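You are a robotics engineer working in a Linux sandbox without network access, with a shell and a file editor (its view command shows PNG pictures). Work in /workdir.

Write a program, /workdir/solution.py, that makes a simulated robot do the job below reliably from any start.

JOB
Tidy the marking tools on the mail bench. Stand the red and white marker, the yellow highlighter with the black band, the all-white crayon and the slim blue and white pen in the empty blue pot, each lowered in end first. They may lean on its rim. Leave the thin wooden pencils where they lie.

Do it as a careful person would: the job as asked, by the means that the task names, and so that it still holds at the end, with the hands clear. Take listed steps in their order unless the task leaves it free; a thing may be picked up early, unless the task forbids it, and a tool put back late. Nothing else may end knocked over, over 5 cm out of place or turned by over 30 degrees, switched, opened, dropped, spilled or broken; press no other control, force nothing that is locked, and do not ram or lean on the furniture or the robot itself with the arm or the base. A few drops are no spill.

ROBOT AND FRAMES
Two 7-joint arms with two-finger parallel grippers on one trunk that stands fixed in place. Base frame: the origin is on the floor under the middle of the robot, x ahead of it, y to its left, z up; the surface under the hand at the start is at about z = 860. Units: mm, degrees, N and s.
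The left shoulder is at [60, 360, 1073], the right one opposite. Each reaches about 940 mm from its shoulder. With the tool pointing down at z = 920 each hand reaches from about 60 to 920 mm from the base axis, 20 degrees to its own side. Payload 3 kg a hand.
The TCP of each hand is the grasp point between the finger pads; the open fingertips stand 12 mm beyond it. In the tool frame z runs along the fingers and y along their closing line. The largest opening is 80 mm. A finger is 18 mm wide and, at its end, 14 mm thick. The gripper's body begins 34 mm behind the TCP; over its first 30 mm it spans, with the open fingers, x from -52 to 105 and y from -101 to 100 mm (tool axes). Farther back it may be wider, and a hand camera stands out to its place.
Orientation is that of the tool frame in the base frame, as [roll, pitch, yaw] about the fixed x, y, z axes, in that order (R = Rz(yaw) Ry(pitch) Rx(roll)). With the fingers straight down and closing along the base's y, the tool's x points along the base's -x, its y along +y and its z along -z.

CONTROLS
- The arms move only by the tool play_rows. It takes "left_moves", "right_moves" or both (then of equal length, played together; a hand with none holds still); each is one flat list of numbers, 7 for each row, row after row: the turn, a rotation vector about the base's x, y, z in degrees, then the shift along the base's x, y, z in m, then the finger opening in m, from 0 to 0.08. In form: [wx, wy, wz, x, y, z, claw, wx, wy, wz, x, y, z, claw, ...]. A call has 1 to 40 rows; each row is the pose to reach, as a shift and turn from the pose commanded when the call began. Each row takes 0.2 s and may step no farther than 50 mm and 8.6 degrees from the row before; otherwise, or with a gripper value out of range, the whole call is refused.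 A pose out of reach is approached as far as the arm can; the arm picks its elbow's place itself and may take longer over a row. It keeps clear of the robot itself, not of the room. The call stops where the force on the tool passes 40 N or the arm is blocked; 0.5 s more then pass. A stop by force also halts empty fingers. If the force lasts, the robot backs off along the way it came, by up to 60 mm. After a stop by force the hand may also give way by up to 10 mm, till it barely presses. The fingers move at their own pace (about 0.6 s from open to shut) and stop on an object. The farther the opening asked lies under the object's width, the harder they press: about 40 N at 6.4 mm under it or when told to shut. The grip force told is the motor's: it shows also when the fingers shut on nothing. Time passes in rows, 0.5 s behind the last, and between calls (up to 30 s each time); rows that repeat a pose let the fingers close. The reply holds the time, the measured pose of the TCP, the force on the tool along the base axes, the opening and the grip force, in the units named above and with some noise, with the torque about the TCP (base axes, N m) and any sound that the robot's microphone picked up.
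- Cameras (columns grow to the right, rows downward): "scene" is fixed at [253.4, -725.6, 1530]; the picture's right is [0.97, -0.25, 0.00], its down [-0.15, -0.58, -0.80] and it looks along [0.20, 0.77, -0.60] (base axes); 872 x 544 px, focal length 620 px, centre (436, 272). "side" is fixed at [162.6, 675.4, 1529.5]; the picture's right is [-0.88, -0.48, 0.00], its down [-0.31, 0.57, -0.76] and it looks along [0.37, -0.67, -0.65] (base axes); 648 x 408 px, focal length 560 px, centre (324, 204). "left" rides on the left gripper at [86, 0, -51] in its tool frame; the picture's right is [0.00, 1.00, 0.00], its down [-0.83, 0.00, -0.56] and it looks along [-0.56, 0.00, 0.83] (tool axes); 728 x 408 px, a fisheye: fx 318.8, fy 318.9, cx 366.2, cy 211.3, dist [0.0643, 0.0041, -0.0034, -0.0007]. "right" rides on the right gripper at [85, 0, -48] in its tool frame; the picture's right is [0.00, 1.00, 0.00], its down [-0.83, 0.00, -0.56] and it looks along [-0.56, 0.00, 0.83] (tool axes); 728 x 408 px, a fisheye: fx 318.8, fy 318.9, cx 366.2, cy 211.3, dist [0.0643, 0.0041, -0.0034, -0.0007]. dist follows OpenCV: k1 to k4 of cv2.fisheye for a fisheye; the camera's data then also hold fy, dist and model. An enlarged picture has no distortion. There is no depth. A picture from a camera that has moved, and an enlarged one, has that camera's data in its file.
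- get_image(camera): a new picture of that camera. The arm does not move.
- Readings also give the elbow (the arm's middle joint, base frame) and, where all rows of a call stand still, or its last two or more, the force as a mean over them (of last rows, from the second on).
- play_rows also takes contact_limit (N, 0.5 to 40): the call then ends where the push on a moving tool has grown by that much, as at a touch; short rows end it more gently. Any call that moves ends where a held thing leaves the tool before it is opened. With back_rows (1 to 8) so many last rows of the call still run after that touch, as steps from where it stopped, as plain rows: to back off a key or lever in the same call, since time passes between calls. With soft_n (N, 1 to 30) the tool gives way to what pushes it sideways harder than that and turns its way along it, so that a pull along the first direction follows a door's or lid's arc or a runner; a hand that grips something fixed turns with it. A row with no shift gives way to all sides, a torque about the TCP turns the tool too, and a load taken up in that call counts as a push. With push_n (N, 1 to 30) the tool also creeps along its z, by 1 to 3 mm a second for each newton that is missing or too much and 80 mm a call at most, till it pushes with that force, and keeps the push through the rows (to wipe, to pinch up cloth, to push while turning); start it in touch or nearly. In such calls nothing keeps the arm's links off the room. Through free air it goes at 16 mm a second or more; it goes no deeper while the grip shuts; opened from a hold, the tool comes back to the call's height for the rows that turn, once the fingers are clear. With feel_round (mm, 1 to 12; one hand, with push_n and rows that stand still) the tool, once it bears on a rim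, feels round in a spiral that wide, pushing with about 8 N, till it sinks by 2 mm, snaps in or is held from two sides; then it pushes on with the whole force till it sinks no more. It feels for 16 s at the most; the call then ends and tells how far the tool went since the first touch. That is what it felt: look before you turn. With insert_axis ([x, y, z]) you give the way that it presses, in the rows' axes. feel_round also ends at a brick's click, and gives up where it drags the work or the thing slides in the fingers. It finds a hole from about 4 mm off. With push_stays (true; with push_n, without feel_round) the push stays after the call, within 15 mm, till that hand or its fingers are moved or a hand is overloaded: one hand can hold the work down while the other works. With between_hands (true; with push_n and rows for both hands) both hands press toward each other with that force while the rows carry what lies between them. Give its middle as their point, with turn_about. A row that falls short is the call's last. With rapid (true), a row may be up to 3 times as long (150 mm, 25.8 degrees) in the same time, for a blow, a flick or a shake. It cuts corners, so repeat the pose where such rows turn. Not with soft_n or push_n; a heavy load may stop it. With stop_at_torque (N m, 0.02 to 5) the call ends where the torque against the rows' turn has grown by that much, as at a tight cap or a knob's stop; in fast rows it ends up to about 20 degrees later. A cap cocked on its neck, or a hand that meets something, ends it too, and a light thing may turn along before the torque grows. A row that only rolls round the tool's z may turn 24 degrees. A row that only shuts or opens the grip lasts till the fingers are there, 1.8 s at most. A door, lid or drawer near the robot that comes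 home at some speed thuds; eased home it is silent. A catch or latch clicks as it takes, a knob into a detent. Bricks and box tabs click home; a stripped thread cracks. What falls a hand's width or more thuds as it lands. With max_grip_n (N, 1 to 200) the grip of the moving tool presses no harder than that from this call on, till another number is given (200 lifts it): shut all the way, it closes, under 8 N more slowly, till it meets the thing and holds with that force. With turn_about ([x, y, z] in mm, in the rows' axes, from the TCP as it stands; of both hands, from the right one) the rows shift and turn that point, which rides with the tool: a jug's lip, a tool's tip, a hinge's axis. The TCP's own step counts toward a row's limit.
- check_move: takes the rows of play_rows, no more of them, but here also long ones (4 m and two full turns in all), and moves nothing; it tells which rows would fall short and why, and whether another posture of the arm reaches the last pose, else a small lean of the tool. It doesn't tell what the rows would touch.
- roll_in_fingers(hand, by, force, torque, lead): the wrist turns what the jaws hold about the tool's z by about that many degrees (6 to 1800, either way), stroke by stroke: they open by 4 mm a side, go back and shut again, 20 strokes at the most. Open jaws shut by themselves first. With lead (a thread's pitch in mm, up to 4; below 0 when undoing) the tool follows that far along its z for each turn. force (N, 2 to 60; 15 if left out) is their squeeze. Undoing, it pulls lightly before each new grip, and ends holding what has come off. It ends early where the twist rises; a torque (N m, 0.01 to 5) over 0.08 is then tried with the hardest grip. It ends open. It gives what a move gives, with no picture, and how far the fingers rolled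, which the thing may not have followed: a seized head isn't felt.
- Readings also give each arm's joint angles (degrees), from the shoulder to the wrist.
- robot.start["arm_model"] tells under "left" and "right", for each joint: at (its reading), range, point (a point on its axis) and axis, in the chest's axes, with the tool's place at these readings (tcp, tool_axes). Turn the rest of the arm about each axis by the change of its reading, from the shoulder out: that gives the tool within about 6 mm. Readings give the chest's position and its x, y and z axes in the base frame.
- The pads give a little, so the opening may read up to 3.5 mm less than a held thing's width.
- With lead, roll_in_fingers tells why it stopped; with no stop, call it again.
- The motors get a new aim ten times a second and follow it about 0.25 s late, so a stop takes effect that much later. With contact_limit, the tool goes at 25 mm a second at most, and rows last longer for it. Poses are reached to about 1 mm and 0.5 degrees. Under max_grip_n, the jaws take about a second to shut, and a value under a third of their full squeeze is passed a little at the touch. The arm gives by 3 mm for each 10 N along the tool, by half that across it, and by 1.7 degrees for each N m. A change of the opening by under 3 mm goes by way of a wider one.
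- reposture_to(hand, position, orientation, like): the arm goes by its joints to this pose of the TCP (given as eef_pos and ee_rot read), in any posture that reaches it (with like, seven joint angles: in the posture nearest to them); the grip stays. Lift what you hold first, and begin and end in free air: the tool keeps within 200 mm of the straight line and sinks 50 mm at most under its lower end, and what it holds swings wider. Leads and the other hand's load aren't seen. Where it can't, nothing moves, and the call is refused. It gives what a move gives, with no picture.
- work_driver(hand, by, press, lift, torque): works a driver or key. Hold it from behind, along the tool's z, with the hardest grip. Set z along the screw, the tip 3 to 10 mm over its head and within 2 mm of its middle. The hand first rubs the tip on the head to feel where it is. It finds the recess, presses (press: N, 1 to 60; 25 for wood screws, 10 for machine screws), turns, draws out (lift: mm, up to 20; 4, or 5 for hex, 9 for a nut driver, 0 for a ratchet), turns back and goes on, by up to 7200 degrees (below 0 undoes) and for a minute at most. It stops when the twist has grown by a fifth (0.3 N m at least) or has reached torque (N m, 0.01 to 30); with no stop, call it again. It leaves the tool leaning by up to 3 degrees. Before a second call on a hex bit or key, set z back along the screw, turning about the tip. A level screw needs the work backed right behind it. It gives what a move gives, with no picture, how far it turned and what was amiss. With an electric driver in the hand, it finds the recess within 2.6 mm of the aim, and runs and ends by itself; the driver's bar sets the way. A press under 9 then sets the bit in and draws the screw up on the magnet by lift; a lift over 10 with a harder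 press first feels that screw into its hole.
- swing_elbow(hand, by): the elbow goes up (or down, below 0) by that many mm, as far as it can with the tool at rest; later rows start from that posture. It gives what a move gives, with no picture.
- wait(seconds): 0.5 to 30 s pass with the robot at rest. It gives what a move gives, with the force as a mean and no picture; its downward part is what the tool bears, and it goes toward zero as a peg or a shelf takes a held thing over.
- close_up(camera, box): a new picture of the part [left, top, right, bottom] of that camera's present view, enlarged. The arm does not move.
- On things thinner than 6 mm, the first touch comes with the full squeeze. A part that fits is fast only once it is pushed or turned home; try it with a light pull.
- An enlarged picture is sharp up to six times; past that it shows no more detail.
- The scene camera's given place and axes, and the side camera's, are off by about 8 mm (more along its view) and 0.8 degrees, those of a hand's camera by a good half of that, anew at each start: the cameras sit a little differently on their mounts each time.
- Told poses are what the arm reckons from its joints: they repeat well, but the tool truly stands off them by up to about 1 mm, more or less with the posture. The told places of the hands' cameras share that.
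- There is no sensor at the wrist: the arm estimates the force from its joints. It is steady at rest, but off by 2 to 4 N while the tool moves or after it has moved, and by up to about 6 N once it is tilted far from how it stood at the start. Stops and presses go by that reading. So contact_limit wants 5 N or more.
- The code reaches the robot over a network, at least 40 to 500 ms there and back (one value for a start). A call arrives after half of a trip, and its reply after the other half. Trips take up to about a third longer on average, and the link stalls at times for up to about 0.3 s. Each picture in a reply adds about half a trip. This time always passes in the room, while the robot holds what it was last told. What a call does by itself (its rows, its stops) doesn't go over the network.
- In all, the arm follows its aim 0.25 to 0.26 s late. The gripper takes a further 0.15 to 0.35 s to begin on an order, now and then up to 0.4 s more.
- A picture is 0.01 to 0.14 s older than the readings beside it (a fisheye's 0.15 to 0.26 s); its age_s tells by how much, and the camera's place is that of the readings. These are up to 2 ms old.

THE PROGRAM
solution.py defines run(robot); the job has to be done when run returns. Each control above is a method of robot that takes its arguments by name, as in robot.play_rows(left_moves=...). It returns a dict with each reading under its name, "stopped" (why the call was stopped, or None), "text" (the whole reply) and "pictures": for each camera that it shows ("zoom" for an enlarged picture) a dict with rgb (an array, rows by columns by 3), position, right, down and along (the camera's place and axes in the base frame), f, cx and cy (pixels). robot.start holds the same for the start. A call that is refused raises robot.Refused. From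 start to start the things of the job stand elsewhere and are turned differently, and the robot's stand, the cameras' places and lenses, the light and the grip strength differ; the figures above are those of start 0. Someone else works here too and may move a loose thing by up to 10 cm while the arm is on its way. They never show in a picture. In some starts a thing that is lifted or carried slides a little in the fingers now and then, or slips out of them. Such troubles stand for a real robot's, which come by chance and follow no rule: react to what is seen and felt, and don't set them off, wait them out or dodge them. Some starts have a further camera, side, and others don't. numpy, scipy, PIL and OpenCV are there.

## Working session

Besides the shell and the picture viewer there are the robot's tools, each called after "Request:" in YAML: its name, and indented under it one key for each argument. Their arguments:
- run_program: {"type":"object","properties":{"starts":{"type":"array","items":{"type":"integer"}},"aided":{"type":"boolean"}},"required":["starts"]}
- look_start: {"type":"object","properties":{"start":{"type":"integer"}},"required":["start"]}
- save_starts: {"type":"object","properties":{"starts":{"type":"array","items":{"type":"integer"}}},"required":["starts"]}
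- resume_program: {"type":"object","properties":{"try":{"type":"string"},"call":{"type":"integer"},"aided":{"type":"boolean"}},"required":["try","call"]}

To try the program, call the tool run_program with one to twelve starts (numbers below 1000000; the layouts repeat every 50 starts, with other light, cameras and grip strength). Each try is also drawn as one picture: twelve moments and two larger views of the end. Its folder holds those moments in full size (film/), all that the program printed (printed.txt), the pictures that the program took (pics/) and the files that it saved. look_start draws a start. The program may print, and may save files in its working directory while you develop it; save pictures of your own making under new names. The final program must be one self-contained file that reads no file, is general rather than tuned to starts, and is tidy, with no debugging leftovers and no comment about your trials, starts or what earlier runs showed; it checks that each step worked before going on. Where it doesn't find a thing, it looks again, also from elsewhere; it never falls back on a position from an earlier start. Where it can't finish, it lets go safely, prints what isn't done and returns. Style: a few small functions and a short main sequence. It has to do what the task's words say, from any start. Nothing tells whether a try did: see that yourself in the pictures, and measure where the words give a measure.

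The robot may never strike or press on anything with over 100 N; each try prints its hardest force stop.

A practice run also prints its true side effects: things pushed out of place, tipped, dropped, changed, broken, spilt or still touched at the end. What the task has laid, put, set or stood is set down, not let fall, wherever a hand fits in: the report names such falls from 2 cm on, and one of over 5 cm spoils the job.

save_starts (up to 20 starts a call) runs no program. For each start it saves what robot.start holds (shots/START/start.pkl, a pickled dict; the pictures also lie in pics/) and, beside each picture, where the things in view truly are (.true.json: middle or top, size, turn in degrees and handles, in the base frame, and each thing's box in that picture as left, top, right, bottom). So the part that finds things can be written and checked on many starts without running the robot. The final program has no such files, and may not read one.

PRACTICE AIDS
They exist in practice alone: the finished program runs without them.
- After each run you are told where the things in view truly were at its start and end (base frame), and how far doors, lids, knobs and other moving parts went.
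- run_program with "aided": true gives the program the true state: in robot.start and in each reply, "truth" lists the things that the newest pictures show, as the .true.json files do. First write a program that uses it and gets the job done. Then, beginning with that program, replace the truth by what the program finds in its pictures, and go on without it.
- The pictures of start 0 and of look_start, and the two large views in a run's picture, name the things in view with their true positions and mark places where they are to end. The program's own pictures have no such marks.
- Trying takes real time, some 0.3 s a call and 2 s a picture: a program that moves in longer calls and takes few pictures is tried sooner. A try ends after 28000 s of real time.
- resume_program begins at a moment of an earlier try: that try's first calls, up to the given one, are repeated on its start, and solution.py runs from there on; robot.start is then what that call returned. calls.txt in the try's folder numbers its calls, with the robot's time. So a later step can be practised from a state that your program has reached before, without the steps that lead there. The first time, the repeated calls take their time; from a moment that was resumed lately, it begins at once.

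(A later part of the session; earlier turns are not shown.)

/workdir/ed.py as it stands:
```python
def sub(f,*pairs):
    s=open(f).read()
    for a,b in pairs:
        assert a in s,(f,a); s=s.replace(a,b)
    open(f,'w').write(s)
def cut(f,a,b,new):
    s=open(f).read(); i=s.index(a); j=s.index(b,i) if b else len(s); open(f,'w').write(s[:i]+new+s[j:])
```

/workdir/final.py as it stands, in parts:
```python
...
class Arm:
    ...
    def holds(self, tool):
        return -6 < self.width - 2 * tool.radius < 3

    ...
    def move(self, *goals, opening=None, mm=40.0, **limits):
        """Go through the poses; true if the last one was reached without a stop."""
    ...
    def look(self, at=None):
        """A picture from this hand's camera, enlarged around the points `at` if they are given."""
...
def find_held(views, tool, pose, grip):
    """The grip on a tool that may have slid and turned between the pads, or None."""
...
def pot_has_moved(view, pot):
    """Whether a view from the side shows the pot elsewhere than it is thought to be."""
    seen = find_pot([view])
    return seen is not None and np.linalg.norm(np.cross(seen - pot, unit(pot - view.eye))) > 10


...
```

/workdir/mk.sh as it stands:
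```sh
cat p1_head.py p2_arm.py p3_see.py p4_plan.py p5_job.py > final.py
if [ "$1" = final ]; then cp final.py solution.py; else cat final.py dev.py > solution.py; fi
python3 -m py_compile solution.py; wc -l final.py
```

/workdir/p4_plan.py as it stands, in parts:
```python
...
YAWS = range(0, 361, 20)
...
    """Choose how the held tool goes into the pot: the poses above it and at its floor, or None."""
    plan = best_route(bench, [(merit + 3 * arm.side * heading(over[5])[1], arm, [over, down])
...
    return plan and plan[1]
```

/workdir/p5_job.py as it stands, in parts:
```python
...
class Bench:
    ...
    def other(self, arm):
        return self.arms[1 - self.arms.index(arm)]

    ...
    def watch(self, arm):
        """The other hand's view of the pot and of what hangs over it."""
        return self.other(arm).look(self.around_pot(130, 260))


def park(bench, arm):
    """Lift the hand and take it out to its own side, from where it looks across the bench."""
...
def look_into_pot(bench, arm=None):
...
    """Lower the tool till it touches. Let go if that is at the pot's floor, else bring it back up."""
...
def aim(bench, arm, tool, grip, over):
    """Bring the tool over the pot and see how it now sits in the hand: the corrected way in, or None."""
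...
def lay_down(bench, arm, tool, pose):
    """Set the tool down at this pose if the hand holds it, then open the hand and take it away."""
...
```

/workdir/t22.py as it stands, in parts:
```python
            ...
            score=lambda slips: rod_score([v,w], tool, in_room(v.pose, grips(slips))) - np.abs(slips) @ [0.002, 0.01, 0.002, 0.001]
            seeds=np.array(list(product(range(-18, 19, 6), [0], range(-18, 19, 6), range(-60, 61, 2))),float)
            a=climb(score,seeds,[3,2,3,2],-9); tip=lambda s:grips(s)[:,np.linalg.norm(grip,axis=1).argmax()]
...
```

```bash
cd /workdir && cat p3_see.py
```

```text
# ---------------------------------------------------------------- cameras

class View:
    """A picture from a hand camera, and the way from places in the room to its pixels."""

    def __init__(self, arm, picture):
        self.arm, self.picture = arm, picture
        self.eye, self.axes = np.array(picture["position"]), np.c_[picture["right"], picture["down"], picture["along"]]
        smooth = cv2.GaussianBlur(np.float32(picture["rgb"]), (0, 0), 0.3 + picture["f"] / 750)
        red, green, blue = np.log(smooth + 6).transpose(2, 0, 1)
        rows, columns = np.indices(red.shape)
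        seen = np.float32(np.hypot(columns - picture["cx"], rows - picture["cy"]) < 1.15 * picture["f"])
        for *centre, radius in finger_balls(arm.width):
            circle = in_room(arm.pose, centre) + (radius + 3) * heading(np.arange(0.0, 360, 45)) @ self.axes.T
            cv2.fillConvexPoly(seen, np.int32(self.pixels(circle)), 0)
        self.image = np.dstack([(red + green + blue) / 3, red - green, green - blue, seen])

    def pixels(self, points):
        picture, error = self.picture, self.arm.mount_error
        local = ((points - self.eye) @ self.axes - error[:3]) @ Rot.from_rotvec(error[3:], degrees=True).as_matrix()
        flat = local[..., :2] / np.maximum(local[..., 2:], 1)
        if picture.get("model") == "fisheye":
            slope = np.hypot(flat[..., :1], flat[..., 1:]) + 1e-9
            angle = np.arctan(slope)
            flat *= angle * np.polyval([*picture["dist"][::-1], 1], angle ** 2) / slope
        return flat * [picture["f"], picture.get("fy", picture["f"])] + [picture["cx"], picture["cy"]]

    def sample(self, points):
        """The colours at a table of points, and whether each is in view."""
        values = cv2.remap(self.image, np.float32(self.pixels(points)), None, cv2.INTER_LINEAR)
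        return values[..., :3] - np.float32(self.arm.bench_colour), values[..., 3] > 0.99

    def across(self, points, ways):
        """At points on an edge: the colour just before it, the contrast to that beyond, and the trust in both."""
        pixel = np.linalg.norm(points - self.eye, axis=-1, keepdims=True) / self.picture["f"]
        steps = ways * (pixel + np.resize([0.4, 1.3, 2.2], points.shape[-2])[:, None])
        (before, seen), (beyond, seen_too) = self.sample(points - steps), self.sample(points + steps)
        return before, before - beyond, (seen & seen_too) * np.minimum(1.2 / pixel[..., 0], 1) ** 3


def plane(height):
    """A table of points 2 mm apart over the whole working area; x grows by row and y by column."""
    x, y = np.mgrid[160:860:2.0, -700:700:2.0]
    return np.dstack([x, y, np.full_like(x, height)])


def grain(view, grid):
    colour, seen = view.sample(grid)
    fine = cv2.GaussianBlur(colour[..., 0], (0, 0), 1) - cv2.GaussianBlur(colour[..., 0], (0, 0), 4)
    return np.where(seen & (np.linalg.norm(grid - view.eye, axis=-1) < 650), np.tanh(fine / 0.06), np.nan)


def matched_spots(first, second, grid, half=16, reach=10):
    """Pairs of points of the grid at which two views show the same patch of grain."""
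    pairs, wide = [], half + reach
    for row, column in product(*(range(wide, size - wide, half) for size in grid.shape[:2])):
        patch = first[row - half:row + half + 1, column - half:column + half + 1]
        window = second[row - wide:row + wide + 1, column - wide:column + wide + 1]
        if np.isfinite(patch.sum() + window.sum()):
            match = cv2.matchTemplate(window, patch, cv2.TM_CCOEFF_NORMED)
            peak = np.maximum(match - match.max() + 0.15, 0)
            if match.max() > 0.7 and peak[1:-1, 1:-1].sum() > 0.999 * peak.sum():
                shift = 2 * (np.array(ndimage.center_of_mass(peak)) - reach)
                pairs.append((grid[row, column], grid[row, column] + np.r_[shift, 0]))
    return np.reshape(pairs, (-1, 2, 3))


def calibrate(arms, views):
    """Find how the cameras sit on their mounts, since all views must agree on where the bench's grain lies,
    and what colour the bench has for each."""
    def corrected(index, points, errors):
        view, error = views[index], errors[index]
        eye = view.eye + view.axes @ error[:3]
        rays = Rot.from_rotvec(view.axes @ error[3:], degrees=True).apply(points - view.eye)
        return (eye + rays * (BENCH - eye[2]) / rays[:, 2:])[:, :2]

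    def misfit(unknown):
        mounts, postures = np.split(unknown.reshape(-1, 6), [len(arms)])
        errors = mounts[[arms.index(view.arm) for view in views]] + postures
        gaps = [corrected(a, spots[:, 0], errors) - corrected(b, spots[:, 1], errors) for a, b, spots in matches]
        gaps = np.arcsinh(np.concatenate(gaps) / 0.3) * 0.3  # things that rise from the bench count for little
        return np.concatenate([gaps, mounts / np.repeat([5, 0.5], 3), postures / np.repeat([0.6, 0.1], 3)], None)

    grid = plane(BENCH)
    grains = [grain(view, grid) for view in views]
    matches = [(a, b, matched_spots(grains[a], grains[b], grid)) for a, b in combinations(range(len(views)), 2)]
    matches = [match for match in matches if len(match[2])]
    unknown = least_squares(misfit, np.zeros(6 * (len(arms) + len(views))), max_nfev=60).x
    for arm, error in zip(arms, unknown.reshape(-1, 6)):
        colours = [views[index].sample(points[None])[0][0] for *pair, spots in matches
                   for index, points in zip(pair, spots.swapaxes(0, 1)) if views[index].arm is arm]
        arm.mount_error += error
        arm.bench_colour += np.median(np.concatenate(colours), axis=0)


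# ---------------------------------------------------------------- finding things

SHARES = np.arange(0.025, 1, 0.05)
ARC = heading(np.linspace(-45, 45, 6))


def climb(score, seeds, spread, enough):
    """Random search from the best seeds on: the best parameters, or None if they don't score enough."""
    pool, dice = np.atleast_2d(seeds), np.random.default_rng(0)
    for shrink in np.geomspace(1, 0.06, 12):
        best = pool[np.argsort(-score(pool))[:int(5 + 50 * shrink)]]
        pool = np.r_[best, dice.choice(best, 400) + dice.normal(size=(400, len(spread))) * spread * shrink]
    scores = score(pool)
    return pool[scores.argmax()] if scores.max() >= enough else None


def peaks(scores, grid, count):
    rows, columns = np.nonzero(scores == ndimage.maximum_filter(scores, 7))
    return grid[rows, columns, :2][np.argsort(-scores[rows, columns])[:count]]


def likeness(contrast, colour):
    """1 where a contrast is that of this colour on the bench, 0 where it is no nearer to it than no contrast."""
    weights = np.float32([0.4, 1, 1])
    miss = (((contrast - np.float32(colour)) * weights) ** 2).sum(-1) / ((colour * weights) ** 2).sum(-1)
    return np.maximum(1 - miss, 0)


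def behind_pot(points, eye, pot):
    """Whether the pot's wall hides the points from this eye."""
    offset, ray = (points - pot)[..., :2], eye - points
    ray = ray / np.linalg.norm(ray[..., :2], axis=-1, keepdims=True)
    nearest = -(offset * ray[..., :2]).sum(-1)
    square = POT_RADIUS ** 2 + nearest ** 2 - (offset ** 2).sum(-1)
    half = np.sqrt(np.maximum(square, 0))
    wall = np.where(nearest > half, nearest - half, nearest + half)
    return (square > 0) & (wall > 0) & (points[..., 2] + wall * ray[..., 2] < POT_RIM)


def behind_rod(points, eye, rod, ends):
    rays, (first, last) = unit(points - eye), unit(ends - eye)
    share = np.clip((rays - first) @ (last - first) / ((last - first) @ (last - first) + 1e-9), 0, 1)
    depth = np.interp(share, [0, 1], np.linalg.norm(ends - eye, axis=1))
    aside = np.linalg.norm(rays - first - share[..., None] * (last - first), axis=-1) * depth
    return (aside < rod.radius) & (depth < np.linalg.norm(points - eye, axis=-1))


def outline(rod, places, eye):
    """The edges that this eye sees of a rod, for a batch of places: points on them, the way across each,
    its weight, and the colours before and beyond it."""
    along = unit(places[:, 1:] - places[:, :1])
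    across = unit(np.cross(along, places[:, :1] - eye))
    facing = np.cross(along, across)
    colours = np.array([*rod.colours, (0, 0, 0)])
    middle = places[:, :1] + along * rod.length * SHARES[:, None]
    spread = np.linalg.norm(np.cross(along, unit(middle - eye)), axis=-1, keepdims=True)
    bands = colours[np.searchsorted(rod.joints, SHARES)]
    edges = [(middle + side * across * rod.radius, side * across, spread, bands, 0) for side in (-1, 1)]
    for band, share in enumerate((0, *rod.joints, 1), -1):
        middle, sign = places[:, :1] + along * rod.length * share, 1 if share else -1
        way = sign * np.cross(unit(middle - eye), across)
        bulge = facing if 0 < share < 1 else facing * np.sign((facing * way).sum(-1, keepdims=True))
        arc = rod.radius * (ARC[:, :1] * bulge + ARC[:, 1:2] * across)
        edges.append((middle + arc, way, 1, *colours[[band, band + 1]][::sign]))
    return [np.concatenate(parts, 1) for parts in zip(*(np.broadcast_arrays(*edge) for edge in edges))]


def rod_score(views, rod, places, on_bench=False, weigh=lambda points, eye: 1):
    """How well the views show the rod at each of a batch of places: 0 by chance, 0.75 at best."""
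    total = count = 0
    for view in views:
        points, ways, weight, own, other = outline(rod, places, view.eye)
        own, other = own[0], other[0]
        colour, contrast, trust = view.across(points, ways)
        miss = np.linalg.norm((colour - own) * [0.12, 1, 1], axis=-1) / (0.2 + 0.35 * np.hypot(*own.T[1:]))
        plain = np.exp(-miss ** 2) * (0.2 + 0.8 * np.tanh(np.linalg.norm(contrast, axis=-1) / 0.35))
        match = np.where(on_bench | other.any(-1), (plain + 2 * likeness(1.2 * contrast, own - other)) / 3, plain)
        total += ((match - 0.25) * weight[..., 0] * trust * weigh(points, view.eye)).mean(1)
        count += trust.mean(1)
    return total / np.maximum(count, 0.7)


def stands_out(views, tool, places):
    """1 where a lying tool's hue differs from what is on both of its sides; 0 for such as the margin of a sheet."""
    hues = np.array(tool.colours)[np.searchsorted(tool.joints, SHARES)] * [0, 1, 1]
    along, total, count = places[:, 1:] - places[:, :1], 0, 0.1
    line = places[:, :1] + SHARES[:, None] * along
    aside = np.cross(unit(along), UP) * (tool.radius + np.resize([4, 10, 16, 22], (len(SHARES), 1)))
    for view in views:
        colours, seen = map(np.array, zip(*(view.sample(line + side * aside) for side in (0, -1, 1))))
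        share = ((colours[0] - colours[1:]) * hues).sum(-1) / (hues ** 2).sum(-1)
        total, count = total + (share.clip(-1, 1) * seen.all(0)).sum(-1), count + seen.all(0).sum(-1)
    return np.clip(2 * total.min(0) / count, 0, 1)


def find_lying(views, tool, pot, enough, near=None):
    """The place of a tool that lies on the bench, or None. It is sought everywhere, or only `near` a place."""
    def places(spots):
        middle = np.insert(spots[..., :2], 2, BENCH + tool.radius, axis=-1)
        return middle[..., None, :] + heading(spots[..., 2:]) * [[tool.length / 2], [-tool.length / 2]]

    def score(spots):
        edges = rod_score(views, tool, places(spots), True, lambda points, eye: ~behind_pot(points, eye, pot))
        return edges - 0.15 * (1 - stands_out(views, tool, places(spots)))

    seeds = lying_seeds(views, tool) if near is None else np.r_[near.mean(0)[:2], bearing(near[0] - near[1])]
    best = climb(score, seeds, [6, 6, 4], enough)
    return None if best is None else places(best)


def lying_seeds(views, tool):
    """Every way (x, y, heading) in which the tool could lie with its cap on a spot of the cap's colour."""
    grid, spots, turns = plane(BENCH + tool.radius), [], np.arange(0.0, 360, 6)
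    for view in views:
        colour, seen = view.sample(grid)
        around = (cv2.medianBlur(np.uint8(colour.clip(-2, 2) * 60 + 128.5), 31) - np.float32(128)) / 60
        spots += [*peaks(cv2.GaussianBlur(likeness(colour - around, tool.colours[0]) * seen, (0, 0), 2), grid, 20)]
    to_middle = heading(turns)[:, :2] * tool.length * (tool.joints[0] - 1) / 2
    return np.concatenate([np.c_[spot + to_middle, turns] for spot in spots])


def find_held(views, tool, pose, grip):
    """The grip on a tool that may have slid and turned between the pads, or None."""
    def grips(slips):
        return grip @ Rot.from_euler("y", slips[..., 3:], degrees=True).as_matrix() + slips[..., None, :3]

    def score(slips):
        return rod_score(views, tool, in_room(pose, grips(slips))) - np.abs(slips) @ [0.002, 0.01, 0.002, 0.001]

    seeds = list(product(range(-12, 13, 4), [0], range(-12, 13, 4), range(-30, 31, 2)))
    best = climb(score, seeds, [3, 2, 3, 2], 0.05)
    return None if best is None else grips(best[None])[0] * [1, 0, 1]


def find_standing(views, tool, pot, others):
    """The place of a tool that stands in the pot beside the `others`, or None."""
    def places(leans):  # offsets from the pot's middle at its floor and at its rim; the foot's height; which end is up
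        foot = np.c_[leans[:, :2] + pot[:2], POT_FLOOR + leans[:, 4]]
        top = foot + tool.length * unit(np.insert(leans[:, 2:4] + pot[:2], 2, POT_RIM, axis=1) - foot)
        return np.where(leans[:, 5, None, None] > 0, np.stack([top, foot], 1), np.stack([foot, top], 1))

    def weigh(points, eye):  # it is dark deep in the pot
        hidden = [behind_pot(points, eye, pot), *(behind_rod(points, eye, *other) for other in others.items())]
        return np.clip((points[..., 2] - POT_FLOOR - 20) / 40, 0, 2) * ~np.any(hidden, axis=0)

    def score(leans):
        ends = places(leans)
        line = ends[:, :1] + SHARES[:, None] * (ends[:, 1:] - ends[:, :1])
        overlap = sum(np.maximum(tool.radius - 3 - gap_to_rod(line, *other).min(1), 0) for other in others.items())
        overlap += np.maximum(np.linalg.norm(leans[:, :4].reshape(-1, 2, 2), axis=-1) - reach - 2, 0).sum(1)
        return rod_score(views, tool, ends, weigh=weigh) - 0.03 * overlap - 0.003 * np.abs(leans[:, 4])

    reach = POT_BORE - tool.radius
    spots = [spot for spot in product(np.arange(-27.5, 28, 5.5), repeat=2) if np.hypot(*spot) < reach + 1]
    seeds = [(*foot, *mouth, 1, end) for foot, mouth, end in product(spots[::2], spots, (-1, 1))]
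    best = climb(score, seeds, [8, 8, 3, 3, 3, 0], 0.5 / tool.radius)  # a slim tool fits by chance more easily
    return None if best is None else places(best[None])[0]


def blueness(colour):
    return np.clip(colour[..., 1:].sum(-1) / -0.7, 0, 1)


def pot_score(views, spots):
    """How well the views show the pot's blue rim and dark wall at each of a batch of spots."""
    places = np.insert(spots, 2, BENCH, axis=1)[:, None] + np.outer([0, POT.length], UP)
    ring, total, count = heading(np.arange(0.0, 360, 5)), 0, 0
    for view in views:
        colour, contrast, trust = view.across(places[:, 1:] + ring * (POT_RADIUS - 0.4), ring)
        total += (blueness(colour) * blueness(contrast) * trust).mean(1)
        count += trust.mean(1)
    return total / np.maximum(count, 0.7) + rod_score(views, POT, places, True)


def find_pot(views):
    """The middle of the pot's foot, or None."""
    grid, seeds = plane(POT_RIM), []
    off_rim = np.hypot(*np.ogrid[-42:43:2, -42:43:2]) - POT_RADIUS
    ring = np.where(off_rim < 0, 1, -0.85) * (np.abs(off_rim) < 6)
    for view in views:
        colour, seen = view.sample(grid)
        seeds += [*peaks(cv2.filter2D(blueness(colour) * seen, -1, ring), grid, 10)]
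    best = climb(lambda spots: pot_score(views, spots), seeds, [3, 3], 0.25)
    return None if best is None else np.r_[best, BENCH]


def pot_has_moved(view, pot):
    """Whether a view from the side shows the pot elsewhere than it is thought to be."""
    seen = find_pot([view])
    return seen is not None and np.linalg.norm(np.cross(seen - pot, unit(pot - view.eye))) > 10


def find_obstacles(views):
    """The x of the bench's front edge, and boxes (two corners each) around the parcel and the things at the back."""
    def share(grid, test):
        samples = [view.sample(grid) for view in views]
        return sum(test(colour) * seen for colour, seen in samples) / (sum(seen for _, seen in samples) + 0.5)

    grid = plane(BENCH)
    bare = share(grid, lambda colour: np.linalg.norm(colour * [0.1, 1, 1], axis=-1) < 0.15)
    bare = bare[:, np.abs(grid[0, :, 1]) < 400].mean(1)
    front = grid[np.argmax(ndimage.minimum_filter1d(bare, 7) > 0.6 * bare.max()), 0, 0] - 6
    grid = plane(BENCH + PARCEL[2])
    brown = share(grid, lambda colour: likeness(colour, CARDBOARD)) ** 2 * (grid[..., 0] > front + 60)
    middle = np.r_[peaks(ndimage.uniform_filter(brown, np.int32(PARCEL[:2] / 2)), grid, 1)[0], BENCH]
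    half = PARCEL * [0.5, 0.5, 1] + 5
    rows = [([front + depth, -2000, 0], [2000, 2000, BENCH + height]) for depth, height in BACK_ROWS]
    return front, np.array([(middle - half, middle + half), *rows])
```

```bash
cd /workdir && cat p4_plan.py p5_job.py dev.py
```

```text
# ---------------------------------------------------------------- planning

YAWS = range(0, 361, 20)


def gap_to_rod(points, rod, ends):
    along = unit(ends[1] - ends[0])
    nearest = ends[0] + np.clip((points - ends[0]) @ along, 4, rod.length - 4)[..., None] * along
    return np.linalg.norm(points - nearest, axis=-1) - rod.radius


def gap_to_things(bench, points, but=None):
    """Distance from each point to the nearest thing on the bench, the tool `but` aside."""
    off_wall = np.linalg.norm(points[..., :2] - bench.pot[:2], axis=-1) - (POT_RADIUS + POT_BORE) / 2
    gaps = [np.hypot(off_wall, np.maximum(points[..., 2] - POT_RIM, 0)) - (POT_RADIUS - POT_BORE) / 2]
    gaps += [np.linalg.norm(points - points.clip(*box), axis=-1) for box in bench.obstacles]
    gaps += [gap_to_rod(points, tool, ends) for tool, ends in {**bench.lying, **bench.standing}.items() if tool != but]
    return np.min(gaps, axis=0)


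def hand_gap(bench, poses, opening, but):
    """How far the hand keeps from all things, and its body from the bench, at each of the poses."""
    balls = hand_balls(opening)
    centres = poses[:, None, :3] + balls[:, :3] @ turn_of(poses).as_matrix().swapaxes(1, 2)
    heights = np.where(balls[:, 2] < -34, centres[..., 2] - BENCH, np.inf)
    return (np.minimum(gap_to_things(bench, centres, but), heights) - balls[:, 3]).min(1)


def grasp_pose(tool, ends, tilt, inset, yaw):
    """The pose that grips a lying tool `inset` from one end, the fingers slanting along it about as `yaw` says."""
    near, far = sorted(ends, key=lambda end: end @ heading(yaw))
    along = unit(far - near)
    place = np.r_[(near + along * (inset - 2))[:2], BENCH + 14 + tool.radius / 4]
    return np.r_[place, unwrapped([180, -tilt, bearing(along)], yaw)]


def grasps(bench, tool, tilts, insets):
    """The grasps of a lying tool for which the hand has room: (merit, pose, tilt, inset)."""
    ends = bench.lying[tool]
    yaws = bearing(ends[1] - ends[0]) + np.arange(-180, 541, 180)
    for tilt, inset, yaw in product(tilts, insets, yaws[np.abs(yaws - 180) < 230]):
        grasp = grasp_pose(tool, ends, tilt, inset, yaw)
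        room = hand_gap(bench, np.linspace(grasp, raised(grasp), 8), 2 * tool.radius + 18, tool).min()
        if room > 1:
            yield 0.5 * min(room, 12) + 0.25 * tilt, grasp, tilt, inset


def lift_pose(bench, tool, grasp):
    """The pose to which a tool is lifted: well in from the bench's edge, unless something is in the way."""
    line = np.linspace(*bench.lying[tool], 12)
    lift = np.array([max(bench.front + 100 - line[:, 0].mean(), 0), 0, TRAVEL - grasp[2]])
    room = min(hand_gap(bench, np.linspace(grasp, shifted(grasp, lift), 12), 2 * tool.radius, tool).min(),
               gap_to_things(bench, np.linspace(line, line + lift, 12), tool).min() - tool.radius)
    return shifted(grasp, lift if room > 7 else lift * UP)


def free_lanes(bench, tool):
    """The best straight ways down into the pot: their feet, their upward directions and their merits."""
    reach, heights = POT_BORE - tool.radius - 3.5, np.arange(10, 150, 10)
    spots = [share * reach * heading(angle) for share in (0.3, 0.6, 0.85, 1) for angle in np.arange(0.0, 360, 20)]
    feet, mouths = np.array([pair for pair in product(spots, spots)
                             if np.linalg.norm(pair[0] - pair[1]) < 14]).swapaxes(0, 1)
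    rising = unit(mouths - feet + UP * (POT_RIM - POT_FLOOR))
    feet = feet + np.r_[bench.pot[:2], POT_FLOOR]
    gaps = gap_to_things(bench, feet[:, None] + heights[:, None] * rising[:, None], tool) - tool.radius
    gaps += 0.05 * np.maximum(80 - heights, 0)  # deep down the tip slides off what it grazes
    merits = 1.5 * np.minimum(gaps.min(1), 6.5) + 0.3 * mouths @ heading(SEATS[tool])
    best = np.argsort(-merits)[:300]
    return feet[best], rising[best], merits[best]


def placements(bench, tool, grip, yaws):
    """For each yaw of the hand the best way into the pot: (merit, pose above it, pose at its floor)."""
    top, tip = sorted(grip, key=np.linalg.norm)
    pitch = np.degrees(np.arctan2(*(tip - top)[[0, 2]]))
    feet, rising, merits = free_lanes(bench, tool)
    for yaw in yaws:
        upright = turn_of([0, 0, 0, 180, pitch, yaw])
        turns = Rot.from_rotvec(np.cross(upright.apply(unit(top - tip)), rising)) * upright
        poses = np.c_[feet - turns.apply(tip), unwrapped(turns.as_euler("xyz", degrees=True), yaw)]
        room = np.min([hand_gap(bench, poses + np.pad(rising * rise, ((0, 0), (0, 3))), 2 * tool.radius + 4, tool)
                       for rise in (0, 15, 30)], axis=0)
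        tried = sum(np.linalg.norm((poses - miss) * [1, 1, 0, 0, 0, 0.2], axis=1) < 10 for miss in bench.misses)
        merit = merits + np.minimum(room, 6) + np.minimum(room, 3) - 8 * tried
        best = merit.argmax()
        if room[best] > -8:
            yield merit[best], shifted(poses[best], rising[best] * 150), poses[best]


def best_route(bench, options):
    """Of the options (merit, arm, poses, ...) the best that its arm can follow, or None."""
    ranked = []
    for arm in bench.arms:
        own = [option for option in options if option[1] is arm and arm.failures_at(option[2][1]) < 2]
        spares = arm.rehearse(np.array([option[2] for option in own]), bench) if own else []
        ranked += [(option[0] + 0.5 * min(spare, 14), option) for option, spare in zip(own, spares) if spare >= 0]
    ranked.sort(key=lambda pair: -pair[0])
    return next((option[1:] for _, option in ranked[:40] if option[1].can_follow(option[2])), None)


def plan_pick(bench, tool):
    """Choose an arm and a grasp that get the tool from the bench into the pot: (arm, poses, tilt, inset), or None."""
    options, ways_in = [], {}
    insets = [inset for inset in (12, 20, 30) if tool.length - inset > 100]
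    for ease, grasp, tilt, inset in grasps(bench, tool, (45, 37, 29, 20, 10), insets):
        if (tilt, inset) not in ways_in:
            ways_in[tilt, inset] = list(placements(bench, tool, in_hand(grasp, bench.lying[tool]), YAWS))
        for arm, (merit, over, down) in product(bench.arms, ways_in[tilt, inset]):
            merit += ease - 0.2 * abs(inset - 20) - 0.01 * abs(over[5] - grasp[5]) - 4 * arm.failures_at(grasp)
            merit += 0.01 * min(arm.side * grasp[1], 0) + 3 * arm.side * heading(over[5])[1]
            options.append((merit, arm, [raised(grasp), grasp, raised(grasp), over, down], tilt, inset))
    return best_route(bench, options)


def plan_shift(bench, tool):
    """The same for a tool that is hemmed in: an upright grasp that only takes it to the freest spot of the bench."""
    spots = np.array([(bench.front + x, y, BENCH) for x in (110, 170) for y in range(-250, 251, 25)])
    shift = (spots[gap_to_things(bench, spots, tool).argmax()] - bench.lying[tool].mean(0)) * [1, 1, 0]
    options = []
    for arm, (ease, grasp, tilt, inset) in product(bench.arms, grasps(bench, tool, [0], range(15, 80, 12))):
        route = [raised(grasp), grasp, raised(grasp), raised(shifted(grasp, shift)), shifted(grasp, shift)]
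        options.append((ease + 0.02 * inset, arm, route, tilt, inset))
    return best_route(bench, options)


def plan_place(bench, arm, tool, grip, yaws):
    """Choose how the held tool goes into the pot: the poses above it and at its floor, or None."""
    plan = best_route(bench, [(merit + 3 * arm.side * heading(over[5])[1], arm, [over, down])
                              for merit, over, down in placements(bench, tool, grip, yaws)])
    return plan and plan[1]


# ---------------------------------------------------------------- the job

LOOKOUTS = (480, 160, 340, -22, 0), (540, 400, 320, -25, 70), (570, 110, 280, -30, -90), (430, 350, 300, -20, -110)


class Bench:
    """The two arms, and where things were last seen."""

    def __init__(self, robot):
        self.arms = [Arm(robot, "left"), Arm(robot, "right")]
        self.pot, self.front, self.obstacles, self.lying, self.standing = None, None, [], {}, {}
        self.misses = []  # poses in the pot that the hand could not get down to

    def other(self, arm):
        return self.arms[1 - self.arms.index(arm)]

    def around_pot(self, radius, height):
        return self.pot + list(product((-radius, radius), (-radius, radius), (0, height)))

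    def watch(self, arm):
        """The other hand's view of the pot and of what hangs over it."""
        return self.other(arm).look(self.around_pot(130, 260))


def park(bench, arm):
    """Lift the hand and take it out to its own side, from where it looks across the bench."""
    aside = 480 if bench.pot is None else max(480, arm.side * bench.pot[1] + 340)
    rest = np.array([400, arm.side * aside, BENCH + 380, 180, 25, 180 - 90 * arm.side])
    arm.move(raised(arm.pose))
    arm.move(rest)
    arm.settle(rest)


def survey(bench, turn):
    """Look over the whole bench with both hands, from other places at each `turn`, and find all things anew."""
    views, offset = [], min(turn, 1) * 40 * heading(140.0 * turn)
    for arm in bench.arms:
        park(bench, bench.other(arm))
        for x, y, height, pitch, yaw in LOOKOUTS:
            arm.move(shifted([x, y * arm.side, BENCH + height, 180, pitch, 180 + yaw * arm.side], offset), opening=80)
            views.append(arm.look())
    park(bench, bench.arms[-1])
    if turn == 0:
        calibrate(bench.arms, views)
    bench.front, bench.obstacles = find_obstacles(views)
    bench.pot, bench.lying = find_pot(views), {}
    if bench.pot is not None:
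        places = {tool: find_lying(views, tool, bench.pot, 0.12) for tool in TOOLS if tool not in bench.standing}
        bench.lying = {tool: place for tool, place in places.items() if place is not None}
        look_into_pot(bench)


def look_into_pot(bench, arm=None):
    """From four sides, see where the pot is and how the tools stand in it; true if the pot was found."""
    arm = arm or bench.arms[int(bench.pot[1] < 0)]
    views, stretch = [], (bench.pot - arm.model["point"][0]) * [1, 1, 0]
    middle = bench.pot + 260 * UP - unit(stretch) * max(np.linalg.norm(stretch) - 640, 0)
    for yaw in bearing(stretch) + 180 + arm.side * np.linspace(-165, 70, 4):
        arm.move(np.r_[middle + 50 * heading(yaw), 180, 0, yaw], opening=80)
        views.append(arm.look(bench.around_pot(70, 140)))
    park(bench, arm)
    pot, bench.standing = find_pot(views), {}
    if pot is None:
        return False
    bench.pot = pot
    for tool in TOOLS:
        place = None if tool in bench.lying else find_standing(views, tool, pot, bench.standing)
        if place is not None:
            bench.standing[tool] = place
    return True


def pick(bench, arm, tool, above, tilt, inset):
    """Come down on the tool, looking again at each stage, and lift it: the grip on it, or None."""
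    ends = bench.lying[tool]
    if not arm.move(above, opening=2 * tool.radius + 18):
        return None
    if pot_has_moved(bench.watch(arm), bench.pot):
        return None
    for height, enough, tolerance in (70, 0.11, 12), (0, 0.08, 8), (None, 0.04, 6):  # the hand's shadow deepens
        seen = find_lying([arm.look()], tool, bench.pot, enough, near=ends)
        if seen is None or np.linalg.norm(seen - ends, axis=1).max() > tolerance:
            return None
        if height is not None:
            ends = seen
            goal = shifted(grasp_pose(tool, ends, tilt, inset, above[5]), UP * height)
            arm.move(goal, contact_limit=8)
            if np.linalg.norm(arm.pose[:3] - goal[:3]) > 4:
                return None
    arm.move(opening=0)
    grip = in_hand(arm.pose, ends) * [1, 0, 1]
    if arm.holds(tool):
        arm.move(lift_pose(bench, tool, arm.pose))
    return grip if arm.holds(tool) else None


def lower_in(bench, arm, tool, over, down):
    """Lower the tool till it touches. Let go if that is at the pot's floor, else bring it back up."""
    rising = unit((over - down)[:3])
    if not arm.move(over):
        return False
    arm.move(shifted(down, -8 * rising), contact_limit=7)
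    if not arm.holds(tool) or (arm.pose - down)[:3] @ rising > 15 or pot_has_moved(bench.watch(arm), bench.pot):
        arm.move(over, mm=15)
        return False
    arm.move(opening=2 * tool.radius + 5)
    arm.move(shifted(arm.pose, 60 * rising), mm=10)
    arm.move(over)
    return True


def aim(bench, arm, tool, grip, over):
    """Bring the tool over the pot and see how it now sits in the hand: the corrected way in, or None."""
    if not arm.move(over) or not arm.holds(tool):
        return None
    views = arm.look(), bench.watch(arm)
    grip = find_held(views, tool, arm.pose, grip)
    if grip is None or pot_has_moved(views[1], bench.pot):
        return None
    return plan_place(bench, arm, tool, grip, [arm.pose[5]])


def stand(bench, arm, tool, grip):
    """Stand the held tool in the pot; when something is amiss, look into the pot and try another way in."""
    for _ in range(4):
        way = plan_place(bench, arm, tool, grip, YAWS)
        if way is None:
            return False
        aimed = aim(bench, arm, tool, grip, way[0])
        if aimed and lower_in(bench, arm, tool, *aimed):
            return True
        park(bench, arm)
        if not arm.holds(tool):
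            return False
        bench.misses.append((aimed or way)[1])
        look_into_pot(bench, bench.other(arm))
    return False


def lay_down(bench, arm, tool, pose):
    """Set the tool down at this pose if the hand holds it, then open the hand and take it away."""
    if arm.holds(tool):
        arm.move(raised(arm.pose), raised(pose))
        arm.move(pose, contact_limit=8)
    arm.move(opening=2 * tool.radius + 18)
    park(bench, arm)


def tidy(bench, tool):
    """Take one tool from the bench to the pot; true if it is then seen standing there."""
    direct = plan_pick(bench, tool)
    plan = direct or plan_shift(bench, tool)
    if plan is None:
        return False
    arm, (above, grasp, *_, down), tilt, inset = plan
    grip = pick(bench, arm, tool, above, tilt, inset)
    if direct and grip is not None and stand(bench, arm, tool, grip):
        del bench.lying[tool], bench.misses[:]
        park(bench, arm)
        return look_into_pot(bench) and len(bench.standing) + len(bench.lying) == len(TOOLS)
    arm.failed_grasps.append(grasp)
    lay_down(bench, arm, tool, grasp if direct else down)
    return False


def run(robot):
    bench, tries = Bench(robot), dict.fromkeys(TOOLS, 0)
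    for turn in range(12):
        survey(bench, turn)
        while bench.lying:
            tool = min(bench.lying, key=lambda tool: tries[tool] // 4)
            tries[tool] += 1
            if not tidy(bench, tool):
                break
        if len(bench.standing) == len(TOOLS):
            return
    missing = [tool.name for tool in TOOLS if tool not in bench.standing]
    print("Not done: not seen standing in the pot:", ", ".join(missing))


# ======== development wrapper (not part of the final file)
import json as _json, sys as _sys, time as _time
_LOG=[]; _TRUTH={}; _ARMS=[]; _out=open('trace.txt','w'); _S={'score':None,'t':0,'n':0}
_TN={MARKER:'marker',HIGHLIGHTER:'highlighter',CRAYON:'lumber crayon',PEN:'pen'}
np.set_printoptions(precision=1,suppress=True,linewidth=200)
def _p(*a): print('[%d %.0fs]'%(_S['n'],_S['t']),*a,file=_out,flush=True)
def _c(n): return np.array(_TRUTH[n]['centre']) if n in _TRUTH else np.full(3,np.nan)
class _Spy:
    def __init__(s,r): s.r=r; s.start=r.start; s.Refused=r.Refused
    def __getattr__(s,n):
        def f(**k):
            _S['n']+=1
            r=getattr(s.r,n)(**k); _S['t']=r.get('time',_S['t'])
            _TRUTH.update({t['name']:t for t in r.get('truth',[])})
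            if n=='check_move' and 'short' in r['text']: _p('      check:',r['text'][:200])
            if n=='play_rows' and (r['stopped'] or 'heard' in r['text']): _p('      stop:',(r['stopped'] or '')[:110],[l for l in r['text'].split('\n') if 'heard' in l])
            return r
        return f
_look=Arm.look
def _look2(self,at=None):
    v=_look(self,at); fr=_sys._getframe(1); tool=fr.f_locals.get('tool'); grip=fr.f_locals.get('grip')
    _LOG.append(dict(tag=fr.f_code.co_name+(' '+tool.name if tool else ''),arm=self.name,n=_S['n'],grip=None if grip is None else grip.tolist(),poses={self.name:self.pose.tolist()},widths={self.name:self.width},truth={k:t for k,t in _TRUTH.items() if k in [*_TN.values(),'pencil pot','sample parcel']}))
    _json.dump(_LOG,open('log.json','w')); return v
Arm.look=_look2
_move=Arm.move
def _move2(self,*g,**k):
    ok=_move(self,*g,**k)
    if not ok: _p('      move fell short in',_sys._getframe(1).f_code.co_name,self.name,self.pose,'off',self.pose-g[-1] if g else '',self.joints,'w',self.width)
    return ok
Arm.move=_move2
_climb=climb
def climb(score,seeds,spread,enough):
    b=_climb(score,seeds,spread,-9); _S['score']=s=round(float(score(b[None])[0]),2); _S['best']=b
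    return b if s>=enough else None
def _wrap(name,say):
    f=globals()[name]
    def g(*a,**k):
        r=f(*a,**k); _p(say(r,*a,**k)); return r
    globals()[name]=g
def _err(r,tool): return 'NONE %s'%_S['best'] if r is None else 'at %s err %s'%(r.mean(0),r.mean(0)-_c(_TN[tool]))
def _cal(r,arms,views): np.save('cal.npy',[np.r_[a.mount_error,a.bench_colour] for a in arms]); return 'calibrate %s'%[(a.mount_error,a.bench_colour.round(2).tolist()) for a in arms]
_wrap('calibrate',_cal)
_wrap('find_lying',lambda r,v,tool,pot,enough,near=None:'  lying%s %s %s %s'%('' if near is None else ' near',tool.name,_S['score'],_err(r,tool)))
_wrap('find_standing',lambda r,v,tool,*a:'  standing %s %s %s %s'%(tool.name,_S['score'],_err(r,tool),_S['best']))
_wrap('find_held',lambda r,v,tool,pose,grip:'  held %s %s %s %s'%(tool.name,_S['score'],_err(None if r is None else in_room(pose,r),tool),_S['best']))
_wrap('find_pot',lambda r,v:'  pot%d %s %s'%(len(v),_S['score'],'NONE' if r is None else 'at %s err %s'%(r[:2],(r-_c('pencil pot'))[:2])))
_wrap('find_obstacles',lambda r,v:'  parcel at %s err %s front err %.0f'%(r[1][0].mean(0)[:2],(r[1][0].mean(0)-_c('sample parcel'))[:2],r[0]-_c('sample parcel')[0]+294))
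_wrap('plan_pick',lambda r,b,tool:'PLAN %s %s'%(tool.name,r and (r[0].name,r[2],r[3],r[1][1].round(),r[1][-1].round())))
_wrap('plan_shift',lambda r,b,tool:'SHIFT %s %s'%(tool.name,r and (r[0].name,r[2],r[3],r[1][1].round(),r[1][-1].round())))
_wrap('plan_place',lambda r,b,arm,tool,grip,*a:'  place %s'%(r and (r[1].round(),'room %.1f'%hand_gap(b,r[1][None],2*tool.radius+4,tool)[0],'gap %.1f'%(gap_to_things(b,np.linspace(*in_room(r[1],grip),20),tool).min()-tool.radius)),))
_wrap('pick',lambda r,b,arm,*a:'  pick %s w %s'%('FAILED' if r is None else 'ok',arm.width))
_wrap('lower_in',lambda r,*a:'  lower %s'%('ok' if r else 'FAILED'))
_wrap('tidy',lambda r,b,tool:'tidy %s %s'%(tool.name,'ok' if r else 'FAILED'))
_run=run
def run(robot):
    _run(_Spy(robot)); _p('END cpu %.0f'%_time.process_time())
```

```bash
cd /workdir && cat > e9.py <<'EOF'
from ed import *
sub('p5_job.py',
 ("(70, 0.11, 12), (0, 0.08, 8), (None, 0.04, 6):","(70, 0.08, 12), (0, 0.02, 8), (None, -0.03, 6):"),
 ("    arm.move(opening=2 * tool.radius + 5)\n","    arm.move(opening=max(arm.width + 8, 2 * tool.radius + 5))\n"))
cut('p5_job.py','def aim(','def lay_down(','''def check_grip(bench, arm, tool, grip, over):
    """Bring the tool over the pot and see how it now sits in the hand: the grip, or None if something is amiss."""
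    if not arm.move(over) or not arm.holds(tool):
        return None
    views = arm.look(), bench.watch(arm)
    return None if pot_has_moved(views[1], bench.pot) else find_held(views, tool, arm.pose, grip)


def stand(bench, arm, tool, grip):
    """Stand the held tool in the pot; when something is amiss, look into the pot and try another way in."""
    for _ in range(4):
        way, aimed = plan_place(bench, arm, tool, grip, YAWS), None
        if way is None:
            return False
        seen = check_grip(bench, arm, tool, grip, way[0])
        if seen is not None:
            grip, aimed = seen, plan_place(bench, arm, tool, seen, [arm.pose[5]])
        if aimed and lower_in(bench, arm, tool, *aimed):
            return True
        park(bench, arm)
        if not arm.holds(tool):
            return False
        bench.misses.append((aimed or way)[1])
        look_into_pot(bench, bench.other(arm))
    return False


''')
sub('p4_plan.py',("rising[best] * 150)","rising[best] * 165)"))
sub('p3_see.py',("product(range(-12, 13, 4), [0], range(-12, 13, 4), range(-30, 31, 2))","product(range(-18, 19, 6), [0], range(-18, 19, 6), range(-60, 61, 2))"))
EOF
python3 e9.py && sh mk.sh && awk 'length>120' final.py; cat rep.py ins.py; grep -h "pick ok" runs/009*/trace.txt | sort | awk '{print $NF}' | sort -n | tr '\n' ' '
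```

```text
826 final.py
import sys,re,collections
for d in sys.argv[1:]:
    S=collections.defaultdict(list); print('==',d)
    for l in open(d+'/trace.txt'):
        m=re.search(r'\]\s+(lying near|lying|standing|held) (\w+) (-?[\d.]+) (at|NONE)',l)
        if m: S[m[1]+' '+m[2][:3]].append(float(m[3]))
        m=re.search(r'(pot\d) (-?[\d.]+)',l)
        if m: S[m[1]].append(float(m[2]))
        m=re.search(r'short in lower_in.* off \[\s*(\S+)\s+(\S+)\s+(\S+)',l)
        if m and float(m[3])<15: continue
        if re.search(r'FAILED|NONE|short in|None|SHIFT|END|passed its|left the tool',l): print('  ',l.rstrip()[:175])
    print('   min:',{k:min(v) for k,v in S.items() if min(v)<(0.2 if k[0] in 'sh' else 0.35)})
import sys,re
for d in sys.argv[1:]:
    o=[]
    for l in open(d+'/trace.txt'):
        m=re.search(r"PLAN (\w+) \('(\w)\w+', (\d+), (\d+)",l)
        if m: t=m[1][0]+m[2].upper()+m[3]
        m=re.search(r"'room (\S+)', 'gap (\S+)'",l)
        if m: rg=m[1]+'/'+m[2]
        m=re.search(r'short in lower_in.* off \[\s*(\S+)\s+(\S+)\s+(\S+)',l)
        if m: o.append('%s %s %+.0f'%(t,rg,float(m[3])-8))
    print(d[5:],' | '.join(o))
6.1 6.2 6.3 6.3 6.5 6.5 6.5 6.6 11.3 11.4 11.4 11.5 11.5 11.6 11.6 11.6 12.2 12.2 12.2 12.2 12.2 12.2 12.2 12.2 12.2 12.2 12.4 12.4 12.4 12.4 13.9 14.3 14.3 
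```

```bash
cd /workdir && python3 - <<'EOF'
from ed import *
sub('p5_job.py',("max(arm.width + 8, 2 * tool.radius + 5)","arm.width + 8"))
EOF
sh mk.sh
```

```text
826 final.py
```

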